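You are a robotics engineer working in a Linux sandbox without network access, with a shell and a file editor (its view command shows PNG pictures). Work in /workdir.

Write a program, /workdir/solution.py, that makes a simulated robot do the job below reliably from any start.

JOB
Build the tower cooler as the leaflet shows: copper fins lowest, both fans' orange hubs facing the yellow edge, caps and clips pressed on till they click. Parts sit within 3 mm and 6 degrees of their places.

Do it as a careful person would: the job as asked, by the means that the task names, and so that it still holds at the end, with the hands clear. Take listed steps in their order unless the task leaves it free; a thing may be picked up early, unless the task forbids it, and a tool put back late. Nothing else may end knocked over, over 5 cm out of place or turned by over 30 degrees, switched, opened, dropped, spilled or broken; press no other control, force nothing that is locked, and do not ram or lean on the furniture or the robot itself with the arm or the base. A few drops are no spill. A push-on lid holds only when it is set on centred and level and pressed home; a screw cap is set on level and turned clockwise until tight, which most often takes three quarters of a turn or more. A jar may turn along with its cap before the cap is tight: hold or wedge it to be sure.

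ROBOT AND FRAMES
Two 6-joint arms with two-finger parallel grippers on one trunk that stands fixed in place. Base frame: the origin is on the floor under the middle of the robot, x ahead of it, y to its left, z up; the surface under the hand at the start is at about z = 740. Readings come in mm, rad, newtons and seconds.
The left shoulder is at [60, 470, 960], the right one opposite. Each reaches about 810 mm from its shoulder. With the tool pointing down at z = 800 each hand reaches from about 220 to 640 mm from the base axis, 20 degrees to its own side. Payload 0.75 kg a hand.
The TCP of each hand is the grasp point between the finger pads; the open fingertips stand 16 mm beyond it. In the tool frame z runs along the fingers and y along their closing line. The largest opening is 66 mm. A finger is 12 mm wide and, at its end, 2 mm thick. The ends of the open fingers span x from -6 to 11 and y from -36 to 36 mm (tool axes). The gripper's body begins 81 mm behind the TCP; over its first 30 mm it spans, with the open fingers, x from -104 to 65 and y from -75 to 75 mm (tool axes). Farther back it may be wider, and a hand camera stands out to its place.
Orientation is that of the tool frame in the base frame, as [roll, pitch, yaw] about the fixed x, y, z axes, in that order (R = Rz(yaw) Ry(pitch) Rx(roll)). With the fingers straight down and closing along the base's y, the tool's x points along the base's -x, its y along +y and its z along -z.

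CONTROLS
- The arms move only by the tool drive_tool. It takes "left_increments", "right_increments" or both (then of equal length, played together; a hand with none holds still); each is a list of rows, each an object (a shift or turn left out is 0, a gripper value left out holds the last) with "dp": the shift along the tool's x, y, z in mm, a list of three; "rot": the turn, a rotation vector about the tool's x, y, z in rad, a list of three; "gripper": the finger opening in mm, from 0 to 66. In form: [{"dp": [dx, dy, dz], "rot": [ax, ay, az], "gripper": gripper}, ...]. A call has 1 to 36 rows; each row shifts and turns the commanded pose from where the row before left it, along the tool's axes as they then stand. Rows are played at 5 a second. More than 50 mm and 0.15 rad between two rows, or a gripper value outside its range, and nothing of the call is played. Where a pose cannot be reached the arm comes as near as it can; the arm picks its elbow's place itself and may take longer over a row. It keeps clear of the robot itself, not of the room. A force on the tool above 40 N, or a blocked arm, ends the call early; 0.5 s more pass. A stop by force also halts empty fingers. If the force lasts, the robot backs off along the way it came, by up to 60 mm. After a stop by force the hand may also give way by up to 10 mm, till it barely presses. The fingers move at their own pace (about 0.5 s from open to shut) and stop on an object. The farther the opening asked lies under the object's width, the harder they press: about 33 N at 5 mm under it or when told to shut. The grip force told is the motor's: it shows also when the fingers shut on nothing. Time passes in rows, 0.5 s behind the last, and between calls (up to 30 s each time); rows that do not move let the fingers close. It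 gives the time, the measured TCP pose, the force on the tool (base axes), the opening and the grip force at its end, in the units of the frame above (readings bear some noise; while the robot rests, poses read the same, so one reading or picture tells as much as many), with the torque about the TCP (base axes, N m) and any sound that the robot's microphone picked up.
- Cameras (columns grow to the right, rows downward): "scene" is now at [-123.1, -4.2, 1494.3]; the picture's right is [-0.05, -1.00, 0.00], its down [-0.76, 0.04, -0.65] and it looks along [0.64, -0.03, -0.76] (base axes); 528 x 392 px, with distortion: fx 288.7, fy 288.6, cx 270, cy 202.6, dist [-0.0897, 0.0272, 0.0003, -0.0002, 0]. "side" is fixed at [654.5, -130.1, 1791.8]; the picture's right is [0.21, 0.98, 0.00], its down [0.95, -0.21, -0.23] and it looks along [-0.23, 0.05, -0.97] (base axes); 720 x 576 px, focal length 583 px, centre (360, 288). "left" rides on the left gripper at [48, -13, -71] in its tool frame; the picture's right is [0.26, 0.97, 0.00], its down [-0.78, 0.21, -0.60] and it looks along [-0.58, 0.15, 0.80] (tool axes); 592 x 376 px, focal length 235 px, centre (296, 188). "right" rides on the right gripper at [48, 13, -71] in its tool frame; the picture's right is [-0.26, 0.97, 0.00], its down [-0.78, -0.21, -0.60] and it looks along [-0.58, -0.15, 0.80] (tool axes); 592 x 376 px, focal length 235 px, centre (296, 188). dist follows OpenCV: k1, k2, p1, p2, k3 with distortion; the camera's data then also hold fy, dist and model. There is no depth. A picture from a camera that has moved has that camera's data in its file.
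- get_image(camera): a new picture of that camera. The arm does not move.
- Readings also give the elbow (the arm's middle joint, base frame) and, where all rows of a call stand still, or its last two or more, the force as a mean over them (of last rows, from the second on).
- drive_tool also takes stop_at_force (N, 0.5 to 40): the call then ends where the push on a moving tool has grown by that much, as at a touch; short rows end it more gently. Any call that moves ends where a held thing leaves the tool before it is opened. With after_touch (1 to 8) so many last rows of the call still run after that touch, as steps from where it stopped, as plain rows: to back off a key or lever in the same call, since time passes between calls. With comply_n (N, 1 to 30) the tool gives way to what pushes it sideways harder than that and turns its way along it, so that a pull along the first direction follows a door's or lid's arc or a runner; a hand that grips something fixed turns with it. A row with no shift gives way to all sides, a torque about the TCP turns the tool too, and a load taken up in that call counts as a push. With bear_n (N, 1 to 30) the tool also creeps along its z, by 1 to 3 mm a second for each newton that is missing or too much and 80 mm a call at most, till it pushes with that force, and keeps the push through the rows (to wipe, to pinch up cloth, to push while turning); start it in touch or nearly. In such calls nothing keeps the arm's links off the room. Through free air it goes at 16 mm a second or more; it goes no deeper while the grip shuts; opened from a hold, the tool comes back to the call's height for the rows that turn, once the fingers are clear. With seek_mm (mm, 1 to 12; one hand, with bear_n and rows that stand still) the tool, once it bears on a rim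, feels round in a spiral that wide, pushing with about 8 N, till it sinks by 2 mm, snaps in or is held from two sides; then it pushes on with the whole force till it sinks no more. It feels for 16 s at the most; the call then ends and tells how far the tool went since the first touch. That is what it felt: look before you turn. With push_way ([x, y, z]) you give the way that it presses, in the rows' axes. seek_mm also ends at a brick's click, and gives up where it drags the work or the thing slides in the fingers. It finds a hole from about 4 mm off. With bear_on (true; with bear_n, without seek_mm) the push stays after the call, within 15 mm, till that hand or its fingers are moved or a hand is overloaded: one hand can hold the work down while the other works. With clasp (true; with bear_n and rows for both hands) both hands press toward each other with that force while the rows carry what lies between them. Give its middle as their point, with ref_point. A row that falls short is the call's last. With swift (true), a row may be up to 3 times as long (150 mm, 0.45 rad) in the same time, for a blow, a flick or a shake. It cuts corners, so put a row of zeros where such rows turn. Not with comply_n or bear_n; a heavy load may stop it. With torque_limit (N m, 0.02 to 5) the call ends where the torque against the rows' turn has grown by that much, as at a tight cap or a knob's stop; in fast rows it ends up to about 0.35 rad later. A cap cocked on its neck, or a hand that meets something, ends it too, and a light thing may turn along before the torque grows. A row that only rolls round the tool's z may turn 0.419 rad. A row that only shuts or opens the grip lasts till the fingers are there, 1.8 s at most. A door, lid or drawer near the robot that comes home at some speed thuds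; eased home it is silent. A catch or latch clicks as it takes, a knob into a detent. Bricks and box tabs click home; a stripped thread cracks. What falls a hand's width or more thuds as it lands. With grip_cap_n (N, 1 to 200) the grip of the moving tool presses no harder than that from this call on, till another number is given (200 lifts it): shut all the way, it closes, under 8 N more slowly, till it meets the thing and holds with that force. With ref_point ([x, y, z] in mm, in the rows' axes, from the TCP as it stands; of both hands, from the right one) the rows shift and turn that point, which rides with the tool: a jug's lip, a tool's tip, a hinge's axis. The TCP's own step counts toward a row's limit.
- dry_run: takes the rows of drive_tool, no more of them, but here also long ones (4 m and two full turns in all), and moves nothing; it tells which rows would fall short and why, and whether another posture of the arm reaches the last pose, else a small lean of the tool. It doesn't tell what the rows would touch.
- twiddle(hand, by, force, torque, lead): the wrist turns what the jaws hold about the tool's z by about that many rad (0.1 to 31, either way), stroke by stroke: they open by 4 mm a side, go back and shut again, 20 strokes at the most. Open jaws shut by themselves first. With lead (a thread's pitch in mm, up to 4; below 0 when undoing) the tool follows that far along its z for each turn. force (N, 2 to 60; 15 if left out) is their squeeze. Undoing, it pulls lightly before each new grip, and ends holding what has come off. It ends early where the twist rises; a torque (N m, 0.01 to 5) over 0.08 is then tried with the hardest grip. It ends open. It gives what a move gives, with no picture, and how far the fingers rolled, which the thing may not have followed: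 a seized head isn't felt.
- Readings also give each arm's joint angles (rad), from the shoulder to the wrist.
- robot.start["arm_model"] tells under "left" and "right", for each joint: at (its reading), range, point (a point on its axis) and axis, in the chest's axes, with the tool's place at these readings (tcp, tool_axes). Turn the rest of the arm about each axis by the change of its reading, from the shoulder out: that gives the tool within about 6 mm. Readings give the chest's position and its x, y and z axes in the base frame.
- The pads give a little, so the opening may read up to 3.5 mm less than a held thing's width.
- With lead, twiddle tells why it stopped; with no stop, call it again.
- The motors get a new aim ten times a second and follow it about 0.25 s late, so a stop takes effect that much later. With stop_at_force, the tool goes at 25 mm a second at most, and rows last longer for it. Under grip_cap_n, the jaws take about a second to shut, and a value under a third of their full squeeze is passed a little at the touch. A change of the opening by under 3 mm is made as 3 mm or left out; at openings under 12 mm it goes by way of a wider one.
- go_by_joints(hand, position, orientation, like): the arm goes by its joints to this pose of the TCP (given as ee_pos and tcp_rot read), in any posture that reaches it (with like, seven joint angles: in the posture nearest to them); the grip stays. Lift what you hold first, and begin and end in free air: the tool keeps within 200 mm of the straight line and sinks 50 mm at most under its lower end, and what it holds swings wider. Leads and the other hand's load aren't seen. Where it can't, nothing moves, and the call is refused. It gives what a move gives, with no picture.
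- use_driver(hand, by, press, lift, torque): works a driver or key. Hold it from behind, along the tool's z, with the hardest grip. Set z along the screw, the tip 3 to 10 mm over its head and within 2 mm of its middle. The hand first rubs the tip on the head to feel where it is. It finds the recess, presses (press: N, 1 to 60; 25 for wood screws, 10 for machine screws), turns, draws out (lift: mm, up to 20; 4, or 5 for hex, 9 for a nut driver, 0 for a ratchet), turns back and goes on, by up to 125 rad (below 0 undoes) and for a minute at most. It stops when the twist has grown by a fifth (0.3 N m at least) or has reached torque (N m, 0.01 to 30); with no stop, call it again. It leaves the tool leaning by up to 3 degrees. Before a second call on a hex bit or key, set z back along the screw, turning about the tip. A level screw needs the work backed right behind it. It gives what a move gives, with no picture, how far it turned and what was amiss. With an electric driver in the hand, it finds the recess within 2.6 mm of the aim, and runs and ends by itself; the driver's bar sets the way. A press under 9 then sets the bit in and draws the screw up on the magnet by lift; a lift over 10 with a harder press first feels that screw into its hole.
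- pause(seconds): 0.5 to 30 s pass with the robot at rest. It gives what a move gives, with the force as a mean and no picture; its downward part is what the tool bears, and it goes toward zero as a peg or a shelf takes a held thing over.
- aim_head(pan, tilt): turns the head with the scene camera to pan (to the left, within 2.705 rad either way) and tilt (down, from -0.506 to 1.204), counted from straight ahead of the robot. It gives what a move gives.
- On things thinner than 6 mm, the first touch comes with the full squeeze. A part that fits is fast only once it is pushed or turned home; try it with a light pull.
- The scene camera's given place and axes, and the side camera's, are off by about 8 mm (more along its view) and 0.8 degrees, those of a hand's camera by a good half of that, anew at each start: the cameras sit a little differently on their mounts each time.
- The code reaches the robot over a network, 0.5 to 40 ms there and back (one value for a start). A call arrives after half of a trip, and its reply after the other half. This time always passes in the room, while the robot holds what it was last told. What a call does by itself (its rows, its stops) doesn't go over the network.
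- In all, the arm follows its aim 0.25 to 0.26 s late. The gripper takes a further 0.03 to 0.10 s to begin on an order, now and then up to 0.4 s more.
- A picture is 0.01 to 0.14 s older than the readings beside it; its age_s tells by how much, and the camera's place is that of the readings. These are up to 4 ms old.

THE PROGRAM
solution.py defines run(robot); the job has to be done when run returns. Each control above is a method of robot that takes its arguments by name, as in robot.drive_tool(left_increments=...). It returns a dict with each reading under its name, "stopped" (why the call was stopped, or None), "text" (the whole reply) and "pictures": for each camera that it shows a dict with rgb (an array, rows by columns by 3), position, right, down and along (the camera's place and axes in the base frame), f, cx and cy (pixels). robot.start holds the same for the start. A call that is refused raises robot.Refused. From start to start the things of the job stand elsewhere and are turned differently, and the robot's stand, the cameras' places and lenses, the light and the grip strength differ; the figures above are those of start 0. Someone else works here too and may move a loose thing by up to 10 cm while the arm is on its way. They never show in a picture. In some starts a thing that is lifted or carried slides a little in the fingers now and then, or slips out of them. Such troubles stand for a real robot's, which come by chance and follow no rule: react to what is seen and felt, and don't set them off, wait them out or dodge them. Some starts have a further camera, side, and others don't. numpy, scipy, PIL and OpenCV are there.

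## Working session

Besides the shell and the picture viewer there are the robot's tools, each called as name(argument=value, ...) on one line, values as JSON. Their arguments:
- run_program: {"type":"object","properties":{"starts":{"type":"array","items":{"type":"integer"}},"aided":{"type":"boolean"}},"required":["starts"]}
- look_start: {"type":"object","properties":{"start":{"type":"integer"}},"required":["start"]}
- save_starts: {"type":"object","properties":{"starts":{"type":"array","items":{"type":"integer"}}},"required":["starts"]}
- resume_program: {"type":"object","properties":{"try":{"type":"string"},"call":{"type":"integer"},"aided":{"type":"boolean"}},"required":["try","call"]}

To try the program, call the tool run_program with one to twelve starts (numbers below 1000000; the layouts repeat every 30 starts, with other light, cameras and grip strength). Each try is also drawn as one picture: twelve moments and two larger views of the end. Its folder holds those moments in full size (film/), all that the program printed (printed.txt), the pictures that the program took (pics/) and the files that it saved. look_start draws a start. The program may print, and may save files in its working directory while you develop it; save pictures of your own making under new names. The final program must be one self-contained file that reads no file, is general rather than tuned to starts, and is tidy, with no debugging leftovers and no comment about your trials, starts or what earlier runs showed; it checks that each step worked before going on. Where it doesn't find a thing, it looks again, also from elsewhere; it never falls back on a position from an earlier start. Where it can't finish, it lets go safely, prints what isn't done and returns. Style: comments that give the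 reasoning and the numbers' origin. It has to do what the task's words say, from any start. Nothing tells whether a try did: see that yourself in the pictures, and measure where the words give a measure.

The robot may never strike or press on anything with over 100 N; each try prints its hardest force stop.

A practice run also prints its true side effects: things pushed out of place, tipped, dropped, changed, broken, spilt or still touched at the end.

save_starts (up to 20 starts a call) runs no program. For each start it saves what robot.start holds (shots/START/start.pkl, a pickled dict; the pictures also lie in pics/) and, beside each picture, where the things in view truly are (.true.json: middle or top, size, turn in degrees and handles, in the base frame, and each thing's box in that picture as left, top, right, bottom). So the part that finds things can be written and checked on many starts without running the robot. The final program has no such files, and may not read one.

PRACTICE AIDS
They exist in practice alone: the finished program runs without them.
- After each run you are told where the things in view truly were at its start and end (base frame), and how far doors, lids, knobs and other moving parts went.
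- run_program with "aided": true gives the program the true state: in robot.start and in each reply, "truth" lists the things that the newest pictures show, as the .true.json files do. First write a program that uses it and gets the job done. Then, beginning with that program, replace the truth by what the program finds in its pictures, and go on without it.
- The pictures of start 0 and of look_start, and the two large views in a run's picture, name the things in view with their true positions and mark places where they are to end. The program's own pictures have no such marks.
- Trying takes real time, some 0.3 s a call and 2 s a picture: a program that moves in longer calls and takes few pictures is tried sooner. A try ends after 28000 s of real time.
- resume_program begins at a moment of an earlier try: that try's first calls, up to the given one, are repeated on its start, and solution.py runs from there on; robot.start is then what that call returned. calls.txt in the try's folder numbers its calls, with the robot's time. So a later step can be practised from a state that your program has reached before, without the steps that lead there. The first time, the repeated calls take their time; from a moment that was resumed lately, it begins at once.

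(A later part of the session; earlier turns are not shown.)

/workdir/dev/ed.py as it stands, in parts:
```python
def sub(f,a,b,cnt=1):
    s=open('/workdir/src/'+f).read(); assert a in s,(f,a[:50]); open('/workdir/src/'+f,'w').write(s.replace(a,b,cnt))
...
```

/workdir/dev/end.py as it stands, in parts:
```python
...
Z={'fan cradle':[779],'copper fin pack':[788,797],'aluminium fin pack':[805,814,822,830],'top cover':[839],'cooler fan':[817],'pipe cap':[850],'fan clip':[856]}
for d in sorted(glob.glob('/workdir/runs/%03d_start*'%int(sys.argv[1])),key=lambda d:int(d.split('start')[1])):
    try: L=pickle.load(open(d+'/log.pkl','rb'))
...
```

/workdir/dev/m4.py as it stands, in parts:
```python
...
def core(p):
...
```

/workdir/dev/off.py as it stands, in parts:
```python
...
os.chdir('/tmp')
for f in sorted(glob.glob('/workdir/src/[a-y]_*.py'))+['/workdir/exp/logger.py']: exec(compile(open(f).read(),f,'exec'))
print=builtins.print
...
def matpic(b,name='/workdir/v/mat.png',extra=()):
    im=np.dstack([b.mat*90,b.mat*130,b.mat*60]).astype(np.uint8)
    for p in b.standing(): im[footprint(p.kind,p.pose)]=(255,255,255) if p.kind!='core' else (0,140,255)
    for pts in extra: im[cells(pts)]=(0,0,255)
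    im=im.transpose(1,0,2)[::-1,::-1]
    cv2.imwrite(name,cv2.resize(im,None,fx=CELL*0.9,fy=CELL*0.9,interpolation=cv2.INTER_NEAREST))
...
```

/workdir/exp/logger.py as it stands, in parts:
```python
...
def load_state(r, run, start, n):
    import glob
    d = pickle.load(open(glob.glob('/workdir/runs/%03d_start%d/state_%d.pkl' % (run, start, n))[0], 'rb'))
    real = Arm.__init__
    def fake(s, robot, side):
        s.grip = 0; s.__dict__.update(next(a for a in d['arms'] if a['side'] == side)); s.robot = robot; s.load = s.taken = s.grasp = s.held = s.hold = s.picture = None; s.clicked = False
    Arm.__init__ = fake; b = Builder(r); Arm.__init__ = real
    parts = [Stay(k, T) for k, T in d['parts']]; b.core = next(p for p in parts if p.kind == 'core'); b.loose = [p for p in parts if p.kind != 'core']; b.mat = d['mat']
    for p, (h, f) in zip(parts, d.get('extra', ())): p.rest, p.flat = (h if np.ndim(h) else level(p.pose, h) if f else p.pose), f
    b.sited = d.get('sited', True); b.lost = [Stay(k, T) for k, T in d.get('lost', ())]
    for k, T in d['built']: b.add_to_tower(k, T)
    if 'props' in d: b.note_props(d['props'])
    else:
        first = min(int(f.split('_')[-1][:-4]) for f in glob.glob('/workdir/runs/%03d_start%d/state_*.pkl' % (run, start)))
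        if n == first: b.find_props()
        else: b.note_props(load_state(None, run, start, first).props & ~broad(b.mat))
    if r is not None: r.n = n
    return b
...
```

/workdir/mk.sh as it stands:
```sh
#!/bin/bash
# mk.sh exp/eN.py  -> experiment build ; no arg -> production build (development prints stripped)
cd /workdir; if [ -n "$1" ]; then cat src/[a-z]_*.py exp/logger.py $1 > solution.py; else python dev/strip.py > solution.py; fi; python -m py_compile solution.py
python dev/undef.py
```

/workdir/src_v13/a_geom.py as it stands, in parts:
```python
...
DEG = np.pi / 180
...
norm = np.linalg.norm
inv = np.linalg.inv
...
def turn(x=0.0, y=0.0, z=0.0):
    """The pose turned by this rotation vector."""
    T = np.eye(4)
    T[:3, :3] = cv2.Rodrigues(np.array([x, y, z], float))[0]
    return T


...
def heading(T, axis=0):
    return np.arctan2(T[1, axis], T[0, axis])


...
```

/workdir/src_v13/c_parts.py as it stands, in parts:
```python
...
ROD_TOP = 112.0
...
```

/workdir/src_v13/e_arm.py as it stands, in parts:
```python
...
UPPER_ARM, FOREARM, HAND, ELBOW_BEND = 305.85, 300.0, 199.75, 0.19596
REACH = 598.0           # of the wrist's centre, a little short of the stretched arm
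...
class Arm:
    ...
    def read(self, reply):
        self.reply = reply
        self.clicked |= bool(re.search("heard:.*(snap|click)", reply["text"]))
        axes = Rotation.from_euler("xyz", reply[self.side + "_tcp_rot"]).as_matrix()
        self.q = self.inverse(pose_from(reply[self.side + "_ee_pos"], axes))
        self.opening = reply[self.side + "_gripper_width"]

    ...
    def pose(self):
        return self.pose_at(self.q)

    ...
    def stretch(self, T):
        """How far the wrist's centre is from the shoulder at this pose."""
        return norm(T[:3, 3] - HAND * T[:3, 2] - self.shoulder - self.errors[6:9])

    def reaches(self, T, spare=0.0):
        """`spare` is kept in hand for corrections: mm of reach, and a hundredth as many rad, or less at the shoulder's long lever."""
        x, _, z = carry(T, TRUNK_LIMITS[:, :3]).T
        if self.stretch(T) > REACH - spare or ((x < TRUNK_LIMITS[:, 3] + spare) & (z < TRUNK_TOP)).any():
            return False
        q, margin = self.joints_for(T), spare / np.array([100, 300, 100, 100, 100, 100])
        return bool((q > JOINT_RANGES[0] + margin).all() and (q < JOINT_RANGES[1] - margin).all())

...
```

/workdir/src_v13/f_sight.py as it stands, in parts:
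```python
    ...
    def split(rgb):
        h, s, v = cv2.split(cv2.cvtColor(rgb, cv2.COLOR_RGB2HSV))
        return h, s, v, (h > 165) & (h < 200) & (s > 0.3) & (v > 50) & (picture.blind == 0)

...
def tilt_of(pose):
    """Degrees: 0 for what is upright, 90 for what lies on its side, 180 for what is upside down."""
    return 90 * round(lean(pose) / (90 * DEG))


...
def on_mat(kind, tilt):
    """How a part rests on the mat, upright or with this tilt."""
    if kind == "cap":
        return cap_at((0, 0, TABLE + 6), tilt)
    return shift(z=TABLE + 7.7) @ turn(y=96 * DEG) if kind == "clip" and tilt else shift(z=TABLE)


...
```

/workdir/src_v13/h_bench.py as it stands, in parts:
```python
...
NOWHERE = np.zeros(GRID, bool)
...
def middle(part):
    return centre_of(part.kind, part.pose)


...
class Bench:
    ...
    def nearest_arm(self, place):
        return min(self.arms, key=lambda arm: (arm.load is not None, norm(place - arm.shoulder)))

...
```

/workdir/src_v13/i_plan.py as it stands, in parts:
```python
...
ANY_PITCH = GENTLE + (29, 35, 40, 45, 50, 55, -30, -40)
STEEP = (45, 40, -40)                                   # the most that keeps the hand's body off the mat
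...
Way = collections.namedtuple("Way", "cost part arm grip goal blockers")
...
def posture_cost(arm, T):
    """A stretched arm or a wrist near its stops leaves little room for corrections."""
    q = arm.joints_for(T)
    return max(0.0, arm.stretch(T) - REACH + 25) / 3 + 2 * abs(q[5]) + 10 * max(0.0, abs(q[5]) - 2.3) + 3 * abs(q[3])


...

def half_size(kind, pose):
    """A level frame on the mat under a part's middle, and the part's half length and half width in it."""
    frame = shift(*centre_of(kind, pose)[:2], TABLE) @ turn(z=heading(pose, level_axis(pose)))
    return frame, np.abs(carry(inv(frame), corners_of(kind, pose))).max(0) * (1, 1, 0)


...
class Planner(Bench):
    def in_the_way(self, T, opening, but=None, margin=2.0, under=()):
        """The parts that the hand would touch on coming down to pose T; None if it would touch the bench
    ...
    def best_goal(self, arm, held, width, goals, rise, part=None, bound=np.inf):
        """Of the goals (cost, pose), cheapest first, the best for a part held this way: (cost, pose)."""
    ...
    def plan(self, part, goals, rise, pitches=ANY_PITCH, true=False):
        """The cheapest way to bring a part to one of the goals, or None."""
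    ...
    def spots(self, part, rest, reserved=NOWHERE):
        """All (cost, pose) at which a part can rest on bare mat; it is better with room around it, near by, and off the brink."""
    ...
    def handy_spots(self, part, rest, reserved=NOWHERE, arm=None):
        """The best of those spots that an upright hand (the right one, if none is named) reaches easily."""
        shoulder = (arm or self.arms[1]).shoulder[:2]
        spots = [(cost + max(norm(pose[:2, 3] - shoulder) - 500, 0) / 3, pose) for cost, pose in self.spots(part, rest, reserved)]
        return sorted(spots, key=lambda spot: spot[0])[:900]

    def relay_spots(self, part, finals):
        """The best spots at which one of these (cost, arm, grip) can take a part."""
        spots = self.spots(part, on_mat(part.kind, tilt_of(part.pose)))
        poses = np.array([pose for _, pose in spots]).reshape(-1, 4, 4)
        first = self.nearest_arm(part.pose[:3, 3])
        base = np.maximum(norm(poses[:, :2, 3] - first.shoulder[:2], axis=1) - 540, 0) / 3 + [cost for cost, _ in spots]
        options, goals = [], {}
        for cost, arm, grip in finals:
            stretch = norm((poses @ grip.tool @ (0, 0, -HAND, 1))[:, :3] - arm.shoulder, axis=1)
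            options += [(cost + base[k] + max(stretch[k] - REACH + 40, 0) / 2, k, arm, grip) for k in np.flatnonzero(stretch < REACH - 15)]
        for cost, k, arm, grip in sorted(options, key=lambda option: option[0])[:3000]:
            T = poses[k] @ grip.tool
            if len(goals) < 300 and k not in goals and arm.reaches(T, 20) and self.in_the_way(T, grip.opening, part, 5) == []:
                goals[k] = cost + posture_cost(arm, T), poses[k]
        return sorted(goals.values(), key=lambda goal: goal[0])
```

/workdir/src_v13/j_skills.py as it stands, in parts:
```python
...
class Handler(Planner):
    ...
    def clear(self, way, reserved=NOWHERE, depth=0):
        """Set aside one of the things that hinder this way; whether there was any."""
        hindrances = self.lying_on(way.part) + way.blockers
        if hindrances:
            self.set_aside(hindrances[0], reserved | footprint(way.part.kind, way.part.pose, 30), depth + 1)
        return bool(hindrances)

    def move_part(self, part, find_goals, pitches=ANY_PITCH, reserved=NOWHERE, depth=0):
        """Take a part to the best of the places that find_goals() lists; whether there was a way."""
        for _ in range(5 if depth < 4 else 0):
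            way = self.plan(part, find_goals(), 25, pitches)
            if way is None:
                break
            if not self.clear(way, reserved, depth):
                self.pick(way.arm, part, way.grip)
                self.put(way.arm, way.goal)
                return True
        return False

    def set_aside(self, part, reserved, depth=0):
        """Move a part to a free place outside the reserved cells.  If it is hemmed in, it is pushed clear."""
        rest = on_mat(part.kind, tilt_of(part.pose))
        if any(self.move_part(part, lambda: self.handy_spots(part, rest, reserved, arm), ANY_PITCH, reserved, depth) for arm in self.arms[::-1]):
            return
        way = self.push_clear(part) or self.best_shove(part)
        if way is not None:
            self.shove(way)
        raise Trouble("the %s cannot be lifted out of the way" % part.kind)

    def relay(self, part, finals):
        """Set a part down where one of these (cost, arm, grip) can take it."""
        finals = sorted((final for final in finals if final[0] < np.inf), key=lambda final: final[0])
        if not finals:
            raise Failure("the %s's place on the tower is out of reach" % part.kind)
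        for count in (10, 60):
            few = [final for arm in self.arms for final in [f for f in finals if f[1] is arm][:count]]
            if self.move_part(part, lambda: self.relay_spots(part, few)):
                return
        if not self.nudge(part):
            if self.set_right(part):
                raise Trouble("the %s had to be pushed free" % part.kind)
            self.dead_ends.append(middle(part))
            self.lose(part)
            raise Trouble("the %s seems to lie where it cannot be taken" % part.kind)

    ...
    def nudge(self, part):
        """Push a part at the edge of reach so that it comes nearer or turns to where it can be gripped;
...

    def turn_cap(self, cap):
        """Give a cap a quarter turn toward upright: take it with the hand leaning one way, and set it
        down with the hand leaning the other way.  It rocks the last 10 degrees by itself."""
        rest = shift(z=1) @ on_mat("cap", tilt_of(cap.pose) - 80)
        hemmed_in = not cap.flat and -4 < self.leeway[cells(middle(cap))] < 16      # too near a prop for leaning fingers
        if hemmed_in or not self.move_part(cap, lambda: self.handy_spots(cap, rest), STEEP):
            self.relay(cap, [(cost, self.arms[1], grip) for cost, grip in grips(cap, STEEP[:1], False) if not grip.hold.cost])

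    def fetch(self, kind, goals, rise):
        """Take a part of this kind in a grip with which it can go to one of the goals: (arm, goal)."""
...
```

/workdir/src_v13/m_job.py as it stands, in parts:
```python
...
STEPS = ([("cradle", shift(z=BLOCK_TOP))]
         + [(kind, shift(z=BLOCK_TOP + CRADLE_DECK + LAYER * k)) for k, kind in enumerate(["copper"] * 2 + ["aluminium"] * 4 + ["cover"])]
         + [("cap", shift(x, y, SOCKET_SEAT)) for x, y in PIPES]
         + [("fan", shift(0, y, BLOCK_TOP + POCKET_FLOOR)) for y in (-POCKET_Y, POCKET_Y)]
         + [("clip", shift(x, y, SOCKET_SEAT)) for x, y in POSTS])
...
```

```bash
cd /workdir && python - <<'EOF'
exec(open('/workdir/dev/ed.py').read())
sub('i_plan.py','''def half_size(kind, pose):''','''def shortlist(options, count):
    """The cheapest of these (cost, ...), and ever fewer of the dearer ones: the very cheapest
    tend to lie side by side, where one obstacle rules them all out."""
    options = sorted(options, key=lambda option: option[0])
    later = np.unique(np.geomspace(count, max(len(options), count), count).astype(int))
    return options[:count] + [options[k] for k in later if k < len(options)]


def half_size(kind, pose):''')
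sub('i_plan.py','''        spots = [(cost + max(norm(pose[:2, 3] - shoulder) - 500, 0) / 3, pose) for cost, pose in self.spots(part, rest, reserved)]
        return sorted(spots, key=lambda spot: spot[0])[:900]''','''        return shortlist([(cost + max(norm(pose[:2, 3] - shoulder) - 500, 0) / 3, pose) for cost, pose in self.spots(part, rest, reserved)], 700)''')
sub('i_plan.py','''        for cost, k, arm, grip in sorted(options, key=lambda option: option[0])[:3000]:
            T = poses[k] @ grip.tool
            if len(goals) < 300 and k not in goals and arm.reaches(T, 20) and self.in_the_way(T, grip.opening, part, 5) == []:''','''        for cost, k, arm, grip in shortlist(options, 1500):
            T = poses[k] @ grip.tool
            if k not in goals and arm.reaches(T, 20) and self.in_the_way(T, grip.opening, part, 5) == []:''')
EOF
python dev/q1.py 2>&1 | cut -c1-220 | head -40
```

```text
141  brink 380.0 [(array([ 592., -395.,  747.]), -76, 90)]
  relay finals 24 [('left', 24), ('right', 0)]
  count 10 goals 987 [270. -10.] [570. 290.] [-170, -150, -130, -110, -90, -70, -50, -30, -10, 10, 30, 50, 70, 90, 110, 130, 150, 170] 2.3
  way ('right', np.float64(119.61189754218313), array([300. , 100. , 747.7]))
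  picks [('left', 0), ('right', 14)]
  count 60 goals 900 [270. -40.] [610. 290.] [-170, -150, -130, -110, -90, -70, -50, -30, -10, 10, 30, 50, 70, 90, 110, 130, 150, 170] 2.4
  way ('right', np.float64(86.74465605455983), array([510. , -20. , 747.7]))
  picks [('left', 0), ('right', 14)]
115  brink 384.0 [(array([ 531., -210.,  746.]), 90, 90)]
  relay finals 24 [('left', 24), ('right', 0)]
  count 10 goals 1117 [270.   0.] [610. 290.] [-170, -150, -130, -110, -90, -70, -50, -30, -10, 10, 30, 50, 70, 90, 110, 130, 150, 170] 2.0
  way None
  picks [('left', 0), ('right', 14)]
  count 60 goals 1020 [270. -20.] [610. 280.] [-170, -150, -130, -110, -90, -70, -50, -30, -10, 10, 30, 50, 70, 90, 110, 130, 150, 170] 2.2
  way None
  picks [('left', 0), ('right', 14)]
153  brink 380.0 [(array([ 562., -256.,  747.]), 79, 90), (array([ 306., -381.,  747.]), 78, 90)]
  relay finals 24 [('left', 24), ('right', 0)]
  count 10 goals 857 [270.   0.] [610. 290.] [-170, -150, -130, -110, -90, -70, -50, -30, -10, 10, 30, 50, 70, 90, 110, 130, 150, 170] 2.3
  way ('right', np.float64(114.29049954794272), array([310. ,  80. , 747.7]))
  picks [('left', 0), ('right', 14)]
  count 60 goals 773 [ 270. -170.] [610. 290.] [-170, -150, -130, -110, -90, -70, -50, -30, -10, 10, 30, 50, 70, 90, 110, 130, 150, 170] 2.5
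  way ('right', np.float64(76.24754053532914), array([ 320. , -160. ,  747.7]))
  picks [('left', 0), ('right', 14)]
```

```bash
cd /workdir && cat > dev/q2.py <<'EOF'
import sys; sys.path.insert(0,'/workdir/dev')
from off import *
class Stop(Exception): pass
for st,n in ((115,751),):
    b=load_state(None,69,st,n)
    def spy_relay(part,finals):
        finals = sorted((final for final in finals if final[0] < np.inf), key=lambda final: final[0])
        spots=b.spots(part,on_mat(part.kind,tilt_of(part.pose)))
        picks=b.picks(b.arms[1],part,ANY_PITCH,False,14)
        print(len(spots),'spots; picks',[(round(c),round(g.pitch/DEG),round(g.skew/DEG),round(g.hold.cost)) for c,g,_ in picks])
        picks2=b.picks(b.arms[1],part,ANY_PITCH,False,400); print(len(picks2))
        t=time.time(); ok=[]
        for c,P in spots:
            if norm(P[:2,3]-b.arms[0].shoulder[:2])>680 or norm(P[:2,3]-b.arms[1].shoulder[:2])>760: continue
            f=next((k for k,(cc,a,g) in enumerate(finals) if a.stretch(P@g.tool)<REACH-15 and a.reaches(P@g.tool,20) and b.in_the_way(P@g.tool,g.opening,part,5)==[]),None)
            if f is not None: ok.append((c,P,f))
        print(len(ok),'takeable',time.time()-t)
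        for name,pk in (('14',picks),('60',picks2[:60])):
            good=[]
            for c,P,f in ok:
                k=next((k for k,(cc,g,_) in enumerate(pk) if b.arms[1].stretch(P@inv(g.held))<REACH and b.best_goal(b.arms[1],g.held,g.hold.width,[(0,P)],25,part)[1] is not None),None)
                if k is not None: good.append((round(c),*np.round(P[:2,3]).astype(int),round(heading(P,1)/DEG),f,k))
            print(name,len(good),'both',time.time()-t); print([tuple(map(int,g)) for g in sorted(good)[:25]])
        matpic(b)
        raise Stop
    b.relay=spy_relay
    kind,seat=STEPS[len(b.built)]
    try: b.fetch(kind,[(0, b.core.pose @ seat @ turn(z=a * DEG)) for a in (0,180)], ROD_TOP - seat[2, 3] + 22)
    except Stop: pass
EOF
python dev/q2.py 2>&1 | cut -c1-900 | head -40
```

```text
14026 spots; picks [(2, 0, 0, 0), (4, 0, 0, 0), (8, 0, 0, 5), (9, 0, 0, 5), (9, 0, 0, 5), (10, 0, 0, 5), (11, 8, 0, 0), (12, 8, 0, 0), (13, 0, 0, 11), (14, 0, 0, 11), (14, 0, 0, 11), (15, 0, 0, 11), (15, 0, 0, 11), (15, 0, 0, 11)]
400
5441 takeable 13.320614337921143
14 29 both 14.662088632583618
[(4, 510, -30, -90, 16, 4), (4, 510, -20, -90, 16, 4), (4, 520, -30, -90, 16, 4), (4, 520, -20, -90, 16, 4), (35, 330, 120, 10, 9, 11), (44, 320, 120, 10, 4, 3), (49, 310, 100, -110, 0, 5), (50, 300, 120, -90, 0, 4), (54, 320, 80, -130, 0, 4), (56, 340, 110, -10, 9, 11), (58, 320, 110, 10, 9, 11), (60, 300, 110, -90, 0, 5), (62, 330, 110, -10, 1, 2), (65, 320, 70, -130, 4, 4), (66, 310, 90, -110, 0, 5), (66, 310, 110, -90, 0, 5), (71, 300, 100, -90, 0, 5), (72, 310, 60, -130, 12, 4), (72, 310, 70, -130, 0, 4), (72, 310, 80, -130, 0, 4), (72, 310, 90, -130, 0, 4), (73, 310, 110, 10, 1, 3), (73, 310, 120, 10, 0, 2), (73, 310, 130, 10, 0, 11), (77, 300, 80, -110, 0, 5)]
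60 145 both 20.87907338142395
[(4, 510, -30, -90, 16, 4), (4, 510, -20, -90, 16, 4), (4, 520, -30, -90, 16, 4), (4, 520, -20, -90, 16, 4), (4, 520, -10, -90, 12, 17), (4, 530, -20, -90, 16, 17), (4, 530, -10, -90, 16, 40), (4, 530, 0, -90, 12, 40), (16, 470, 0, 90, 19, 42), (30, 340, 130, 10, 9, 30), (30, 340, 140, 10, 4, 42), (32, 340, 120, 10, 16, 30), (35, 330, 120, 10, 9, 11), (35, 330, 130, 10, 4, 16), (35, 330, 140, 10, 1, 30), (35, 330, 140, 30, 2, 49), (35, 330, 150, 30, 2, 30), (35, 330, 160, 30, 0, 42), (38, 330, 100, -130, 0, 36), (38, 360, 110, -10, 9, 42), (40, 320, 120, -110, 0, 36), (40, 320, 130, -110, 0, 40), (40, 320, 140, -90, 0, 40), (40, 320, 140, 30, 2, 30), (40, 320, 150, 30, 0, 30)]
```

```bash
cd /workdir && cp src_v13/i_plan.py src/i_plan.py && grep -n "move_part\|relay_spots\|handy_spots" src/*.py | cut -c1-200 && python - <<'EOF'
exec(open('/workdir/dev/ed.py').read())
s=open('/workdir/src/i_plan.py').read()
i=s.index('    def relay_spots(self, part, finals):')
s=s[:i]+'''    def plan_relay(self, part, finals):
        """The cheapest way to set a part down where one of these (cost, arm, grip) can take it, or None.  At times only a few
        dozen spots suit both arms, so none is left out; they are tried in the order of what they cost at the least."""
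        spots = self.spots(part, on_mat(part.kind, tilt_of(part.pose)))
        firsts = [(arm, *pick) for arm in self.arms for pick in self.picks(arm, part, limit=60)]
        if not (spots and firsts):
            return None
        costs, poses = map(np.array, zip(*spots))

        def strain(arm, tool):
            stretch = norm((poses @ tool @ (0, 0, -HAND, 1))[:, :3] - arm.shoulder, axis=1)
            return np.where(stretch < REACH - 6, np.maximum(stretch - REACH + 40, 0) / 2, np.inf)

        def onward(k):
            for j in np.argsort(taking[k])[:np.isfinite(taking[k]).sum()]:
                _, arm, grip = finals[j]
                T = poses[k] @ grip.tool
                if arm.reaches(T, 20) and self.in_the_way(T, grip.opening, part, 5) == []:
                    return taking[k, j] + posture_cost(arm, T)
            return np.inf

        bringing = np.transpose([cost + strain(arm, inv(grip.held)) for arm, cost, grip, _ in firsts])
        taking = np.transpose([cost + strain(arm, grip.tool) for cost, arm, grip in finals])
        least, best, way = costs + bringing.min(1) + taking.min(1), np.inf, None
        for k in np.argsort(least):
            if least[k] + 12 >= best:       # two postures seldom cost less than that
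                break
            totals = costs[k] + onward(k) + bringing[k]
            for j in np.argsort(totals)[:np.sum(totals < best)]:
                arm, _, grip, blockers = firsts[j]
                cost, goal = self.best_goal(arm, grip.held, grip.hold.width, [(totals[j], poses[k])], 25, part, best)
                if goal is not None:
                    best, way = cost, Way(cost, part, arm, grip, goal, blockers)
        return way
'''
open('/workdir/src/i_plan.py','w').write(s)
sub('j_skills.py','''    def move_part(self, part, find_goals, pitches=ANY_PITCH, reserved=NOWHERE, depth=0):
        """Take a part to the best of the places that find_goals() lists; whether there was a way."""
        for _ in range(5 if depth < 4 else 0):
            way = self.plan(part, find_goals(), 25, pitches)
''','''    def move_part(self, part, find_way, reserved=NOWHERE, depth=0):
        """Move a part the way that find_way() gives, which is asked anew after each clearing; whether there was one."""
        for _ in range(5 if depth < 4 else 0):
            way = find_way()
''')
sub('j_skills.py','''lambda: self.handy_spots(part, rest, reserved, arm), ANY_PITCH, reserved, depth)''','''lambda: self.plan(part, self.handy_spots(part, rest, reserved, arm), 25), reserved, depth)''')
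sub('j_skills.py','''        for count in (10, 60):
            few = [final for arm in self.arms for final in [f for f in finals if f[1] is arm][:count]]
            if self.move_part(part, lambda: self.relay_spots(part, few)):
                return
        if not self.nudge(part):''','''        few = [final for arm in self.arms for final in [f for f in finals if f[1] is arm][:60]]
        if not (self.move_part(part, lambda: self.plan_relay(part, few)) or self.nudge(part)):''')
sub('j_skills.py','''self.move_part(cap, lambda: self.handy_spots(cap, rest), STEEP)''','''self.move_part(cap, lambda: self.plan(cap, self.handy_spots(cap, rest), 25, STEEP))''')
EOF
grep -n "move_part\|relay_spots" src/*.py exp/logger.py | cut -c1-200
```

```text
src/i_plan.py:331:    def handy_spots(self, part, rest, reserved=NOWHERE, arm=None):
src/i_plan.py:337:    def relay_spots(self, part, finals):
src/j_skills.py:138:    def move_part(self, part, find_goals, pitches=ANY_PITCH, reserved=NOWHERE, depth=0):
src/j_skills.py:153:        if any(self.move_part(part, lambda: self.handy_spots(part, rest, reserved, arm), ANY_PITCH, reserved, depth) for arm in self.arms[::-1]):
src/j_skills.py:167:            if self.move_part(part, lambda: self.relay_spots(part, few)):
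src/j_skills.py:263:        if hemmed_in or not self.move_part(cap, lambda: self.handy_spots(cap, rest), STEEP):
src/m_job.py:70:                _, goal = self.best_goal(arm, arm.grasp, arm.hold.width, self.handy_spots(arm.load, rest, reserved, arm), 25)
src/j_skills.py:138:    def move_part(self, part, find_way, reserved=NOWHERE, depth=0):
src/j_skills.py:153:        if any(self.move_part(part, lambda: self.plan(part, self.handy_spots(part, rest, reserved, arm), 25), reserved, depth) for arm in self.arms[::-1]):
src/j_skills.py:166:        if not (self.move_part(part, lambda: self.plan_relay(part, few)) or self.nudge(part)):
src/j_skills.py:260:        if hemmed_in or not self.move_part(cap, lambda: self.plan(cap, self.handy_spots(cap, rest), 25, STEEP)):
```

```bash
cd /workdir && cat > dev/q3.py <<'EOF'
"""regression of first planned action: q3.py SRC run..."""
import sys,os,glob,time,pickle,traceback,builtins
os.chdir('/tmp')
for f in sorted(glob.glob('/workdir/%s/[a-y]_*.py'%sys.argv[1]))+['/workdir/exp/logger.py']: exec(compile(open(f).read(),f,'exec'))
print=builtins.print
class Stop(Exception): pass
for run in map(int,sys.argv[2:]):
  for d in sorted(glob.glob('/workdir/runs/%03d_start*'%run)):
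    st=int(d.split('start')[-1])
    for n in sorted(int(f.split('_')[-1][:-4]) for f in glob.glob(d+'/state_*.pkl'))[1:]:
        b=load_state(None,run,st,n)
        if len(b.built)>=16 or b.lost or not b.sited or any(a.load for a in b.arms): continue
        trail=[]
        for name in ('relay','set_aside','turn_cap','nudge','set_right'):
            def wrap(name=name,f=getattr(b,name)):
                def g(*a,**k): trail.append(name); return f(*a,**k)
                return g
            setattr(b,name,wrap())
        clear=b.clear; last=[]
        def spy(way,*a,**k):
            last.append(way)
            if clear(way,*a,**k): return True
            raise Stop
        b.clear=spy
        kind,seat=STEPS[len(b.built)]; t=time.time()
        turns={"fan": (0,), "cap": range(0, 360, 15)}.get(kind, (0, 180))
        try: b.fetch(kind,[(0, b.core.pose @ seat @ turn(z=a * DEG)) for a in turns], ROD_TOP - seat[2, 3] + 22); res='?'
        except Stop:
            w=last[-1]; res='%s %s c%.0f '%(w.part.kind,w.arm.side[0],w.cost)+('p%.0f s%.0f h%.0f'%(w.grip.pitch/DEG,w.grip.skew/DEG,w.grip.hold.cost) if isinstance(w.grip,Grip) else 'push')+(' ->%.0f,%.0f'%tuple(w.goal[:2,3]) if w.goal is not None else '')
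        except Exception as e: res='EXC '+repr(e)[:60]
        if trail: print(run,st,n,'+'.join(trail),res,'t%.0f'%(time.time()-t),flush=True)
EOF
(python dev/q3.py src_v12 69 68 > v/r_old.txt 2>&1 &) ; timeout 560 python dev/q3.py src 69 68 > v/r_new.txt 2>&1; wc -l v/r_old.txt v/r_new.txt; paste -d'|' <(cut -c1-70 v/r_old.txt | awk '{printf "%-68s\n",$0}') <(cut -d' ' -f4- v/r_new.txt | cut -c1-70) | grep relay | head -70
```

```text
  36 v/r_old.txt
  41 v/r_new.txt
  77 total
69 115 652 relay fan r c112 p40 s0 h0 ->450,70 t0                   |relay fan r c69 p40 s0 h0 ->450,80 t0
69 115 751 relay+nudge clip r c677 push ->508,-220 t2               |relay clip r c60 p0 s0 h5 ->510,-30 t0
69 116 571 relay fan r c56 p35 s0 h0 ->560,-290 t0                  |relay fan r c62 p35 s0 h0 ->610,-310 t0
69 116 663 relay clip r c62 p0 s0 h5 ->280,70 t2                    |relay clip r c52 p0 s0 h5 ->490,-30 t1
69 117 542 turn_cap+relay cap r c99 p0 s0 h12 ->447,-175 t1         |turn_cap+relay cap r c100 p0 s0 h12 ->395,-184 t1
69 122 492 relay+nudge cover r c883 push ->620,-142 t3              |relay+nudge cover r c883 push ->620,-142 t0
69 122 621 relay cap r c40 p29 s0 h0 ->530,-190 t6                  |relay cap r c38 p29 s0 h0 ->530,-170 t5
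69 122 738 relay+nudge clip r c575 push ->413,-154 t3               |relay clip r c82 p0 s0 h5 ->320,120 t2
69 122 823 relay clip r c76 p22 s0 h35 ->570,-260 t1                |relay clip r c73 p22 s0 h35 ->610,-240 t1
69 126 360 relay cover l c48 p29 s0 h0 ->380,170 t1                 |relay cover l c48 p29 s0 h0 ->380,170 t1
69 126 505 relay cap r c50 p29 s0 h0 ->500,-170 t6                  |relay cap r c48 p29 s0 h0 ->510,-140 t5
69 126 582 relay fan r c99 p40 s24 h0 ->560,-270 t1                 |relay fan r c100 p40 s24 h0 ->560,-230 t0
69 127 536 relay fan r c58 p35 s0 h0 ->580,-420 t0                  |relay fan r c53 p35 s0 h0 ->610,-380 t0
69 127 638 relay clip r c99 p35 s0 h35 ->520,-190 t1                |relay clip r c101 p35 s0 h35 ->580,-150 t1
69 141 696 relay clip r c66 p0 s0 h0 ->300,-180 t3                  |relay clip r c63 p8 s0 h5 ->500,-20 t1
69 153 640 relay fan r c50 p0 s0 h0 ->310,-120 t1                   |relay fan r c68 p35 s0 h0 ->460,80 t0
69 153 729 relay clip r c85 p0 s0 h5 ->300,110 t1                   |relay clip r c80 p0 s0 h5 ->520,-20 t1
68 104 760 relay clip r c67 p0 s0 h0 ->300,-180 t3                  |relay clip r c85 p0 s0 h5 ->520,-30 t1
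68 105 476 relay fan r c62 p40 s0 h0 ->460,110 t1                   |relay fan r c68 p35 s0 h15 ->470,-60 t1
68 105 534 relay fan r c8 p0 s0 h0 ->510,-180 t1                    |relay fan r c11 p0 s0 h0 ->520,-190 t0
68 105 629 relay clip r c76 p22 s0 h35 ->550,-260 t1                |relay clip r c77 p22 s0 h35 ->610,-210 t1
68 106 474 relay fan l c34 p15 s0 h0 ->420,80 t1                    |relay fan l c32 p15 s0 h0 ->440,60 t1
68 107 505 relay cover l c52 p35 s0 h0 ->470,120 t1                 |relay cover l c52 p35 s0 h0 ->510,140 t1
68 107 840 relay clip r c123 p35 s-24 h11 ->580,-300 t1             |relay clip r c120 p35 s-24 h11 ->520,50 t3
68 108 384 relay+nudge+set_right EXC Trouble('the cap seems to lie whe|relay+nudge+set_right EXC Trouble('the cap seems to lie where it canno
68 108 458 relay fan r c52 p35 s0 h0 ->470,-120 t1                  |relay fan r c52 p35 s0 h0 ->470,-100 t1
68 108 513 relay fan r c51 p29 s0 h0 ->460,-150 t0                  |relay fan r c59 p29 s0 h0 ->530,-190 t0
68 109 447 relay fan r c8 p0 s0 h0 ->460,-240 t1                    |relay fan r c11 p0 s0 h0 ->470,-210 t1
68 110 525 relay fan r c54 p0 s0 h0 ->300,-120 t1                   |relay fan r c76 p29 s0 h0 ->470,20 t0
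|relay fan r c52 p35 s0 h0 ->450,80 t0
|relay fan r c99 p35 s24 h0 ->570,-230 t0
|relay fan r c30 p0 s0 h0 ->590,-360 t0
```

```bash
cd /workdir && pkill -f q3.py; python - <<'EOF'
exec(open('/workdir/dev/ed.py').read())
sub('i_plan.py','''        costs, poses = map(np.array, zip(*spots))
''','''        costs, poses = map(np.array, zip(*spots))
        costs += np.maximum(norm(poses[:, :2, 3] - self.nearest_arm(middle(part)).shoulder[:2], axis=1) - 540, 0) / 5
''')
EOF
./mk.sh exp/full.py
```

```text
(no output)
```

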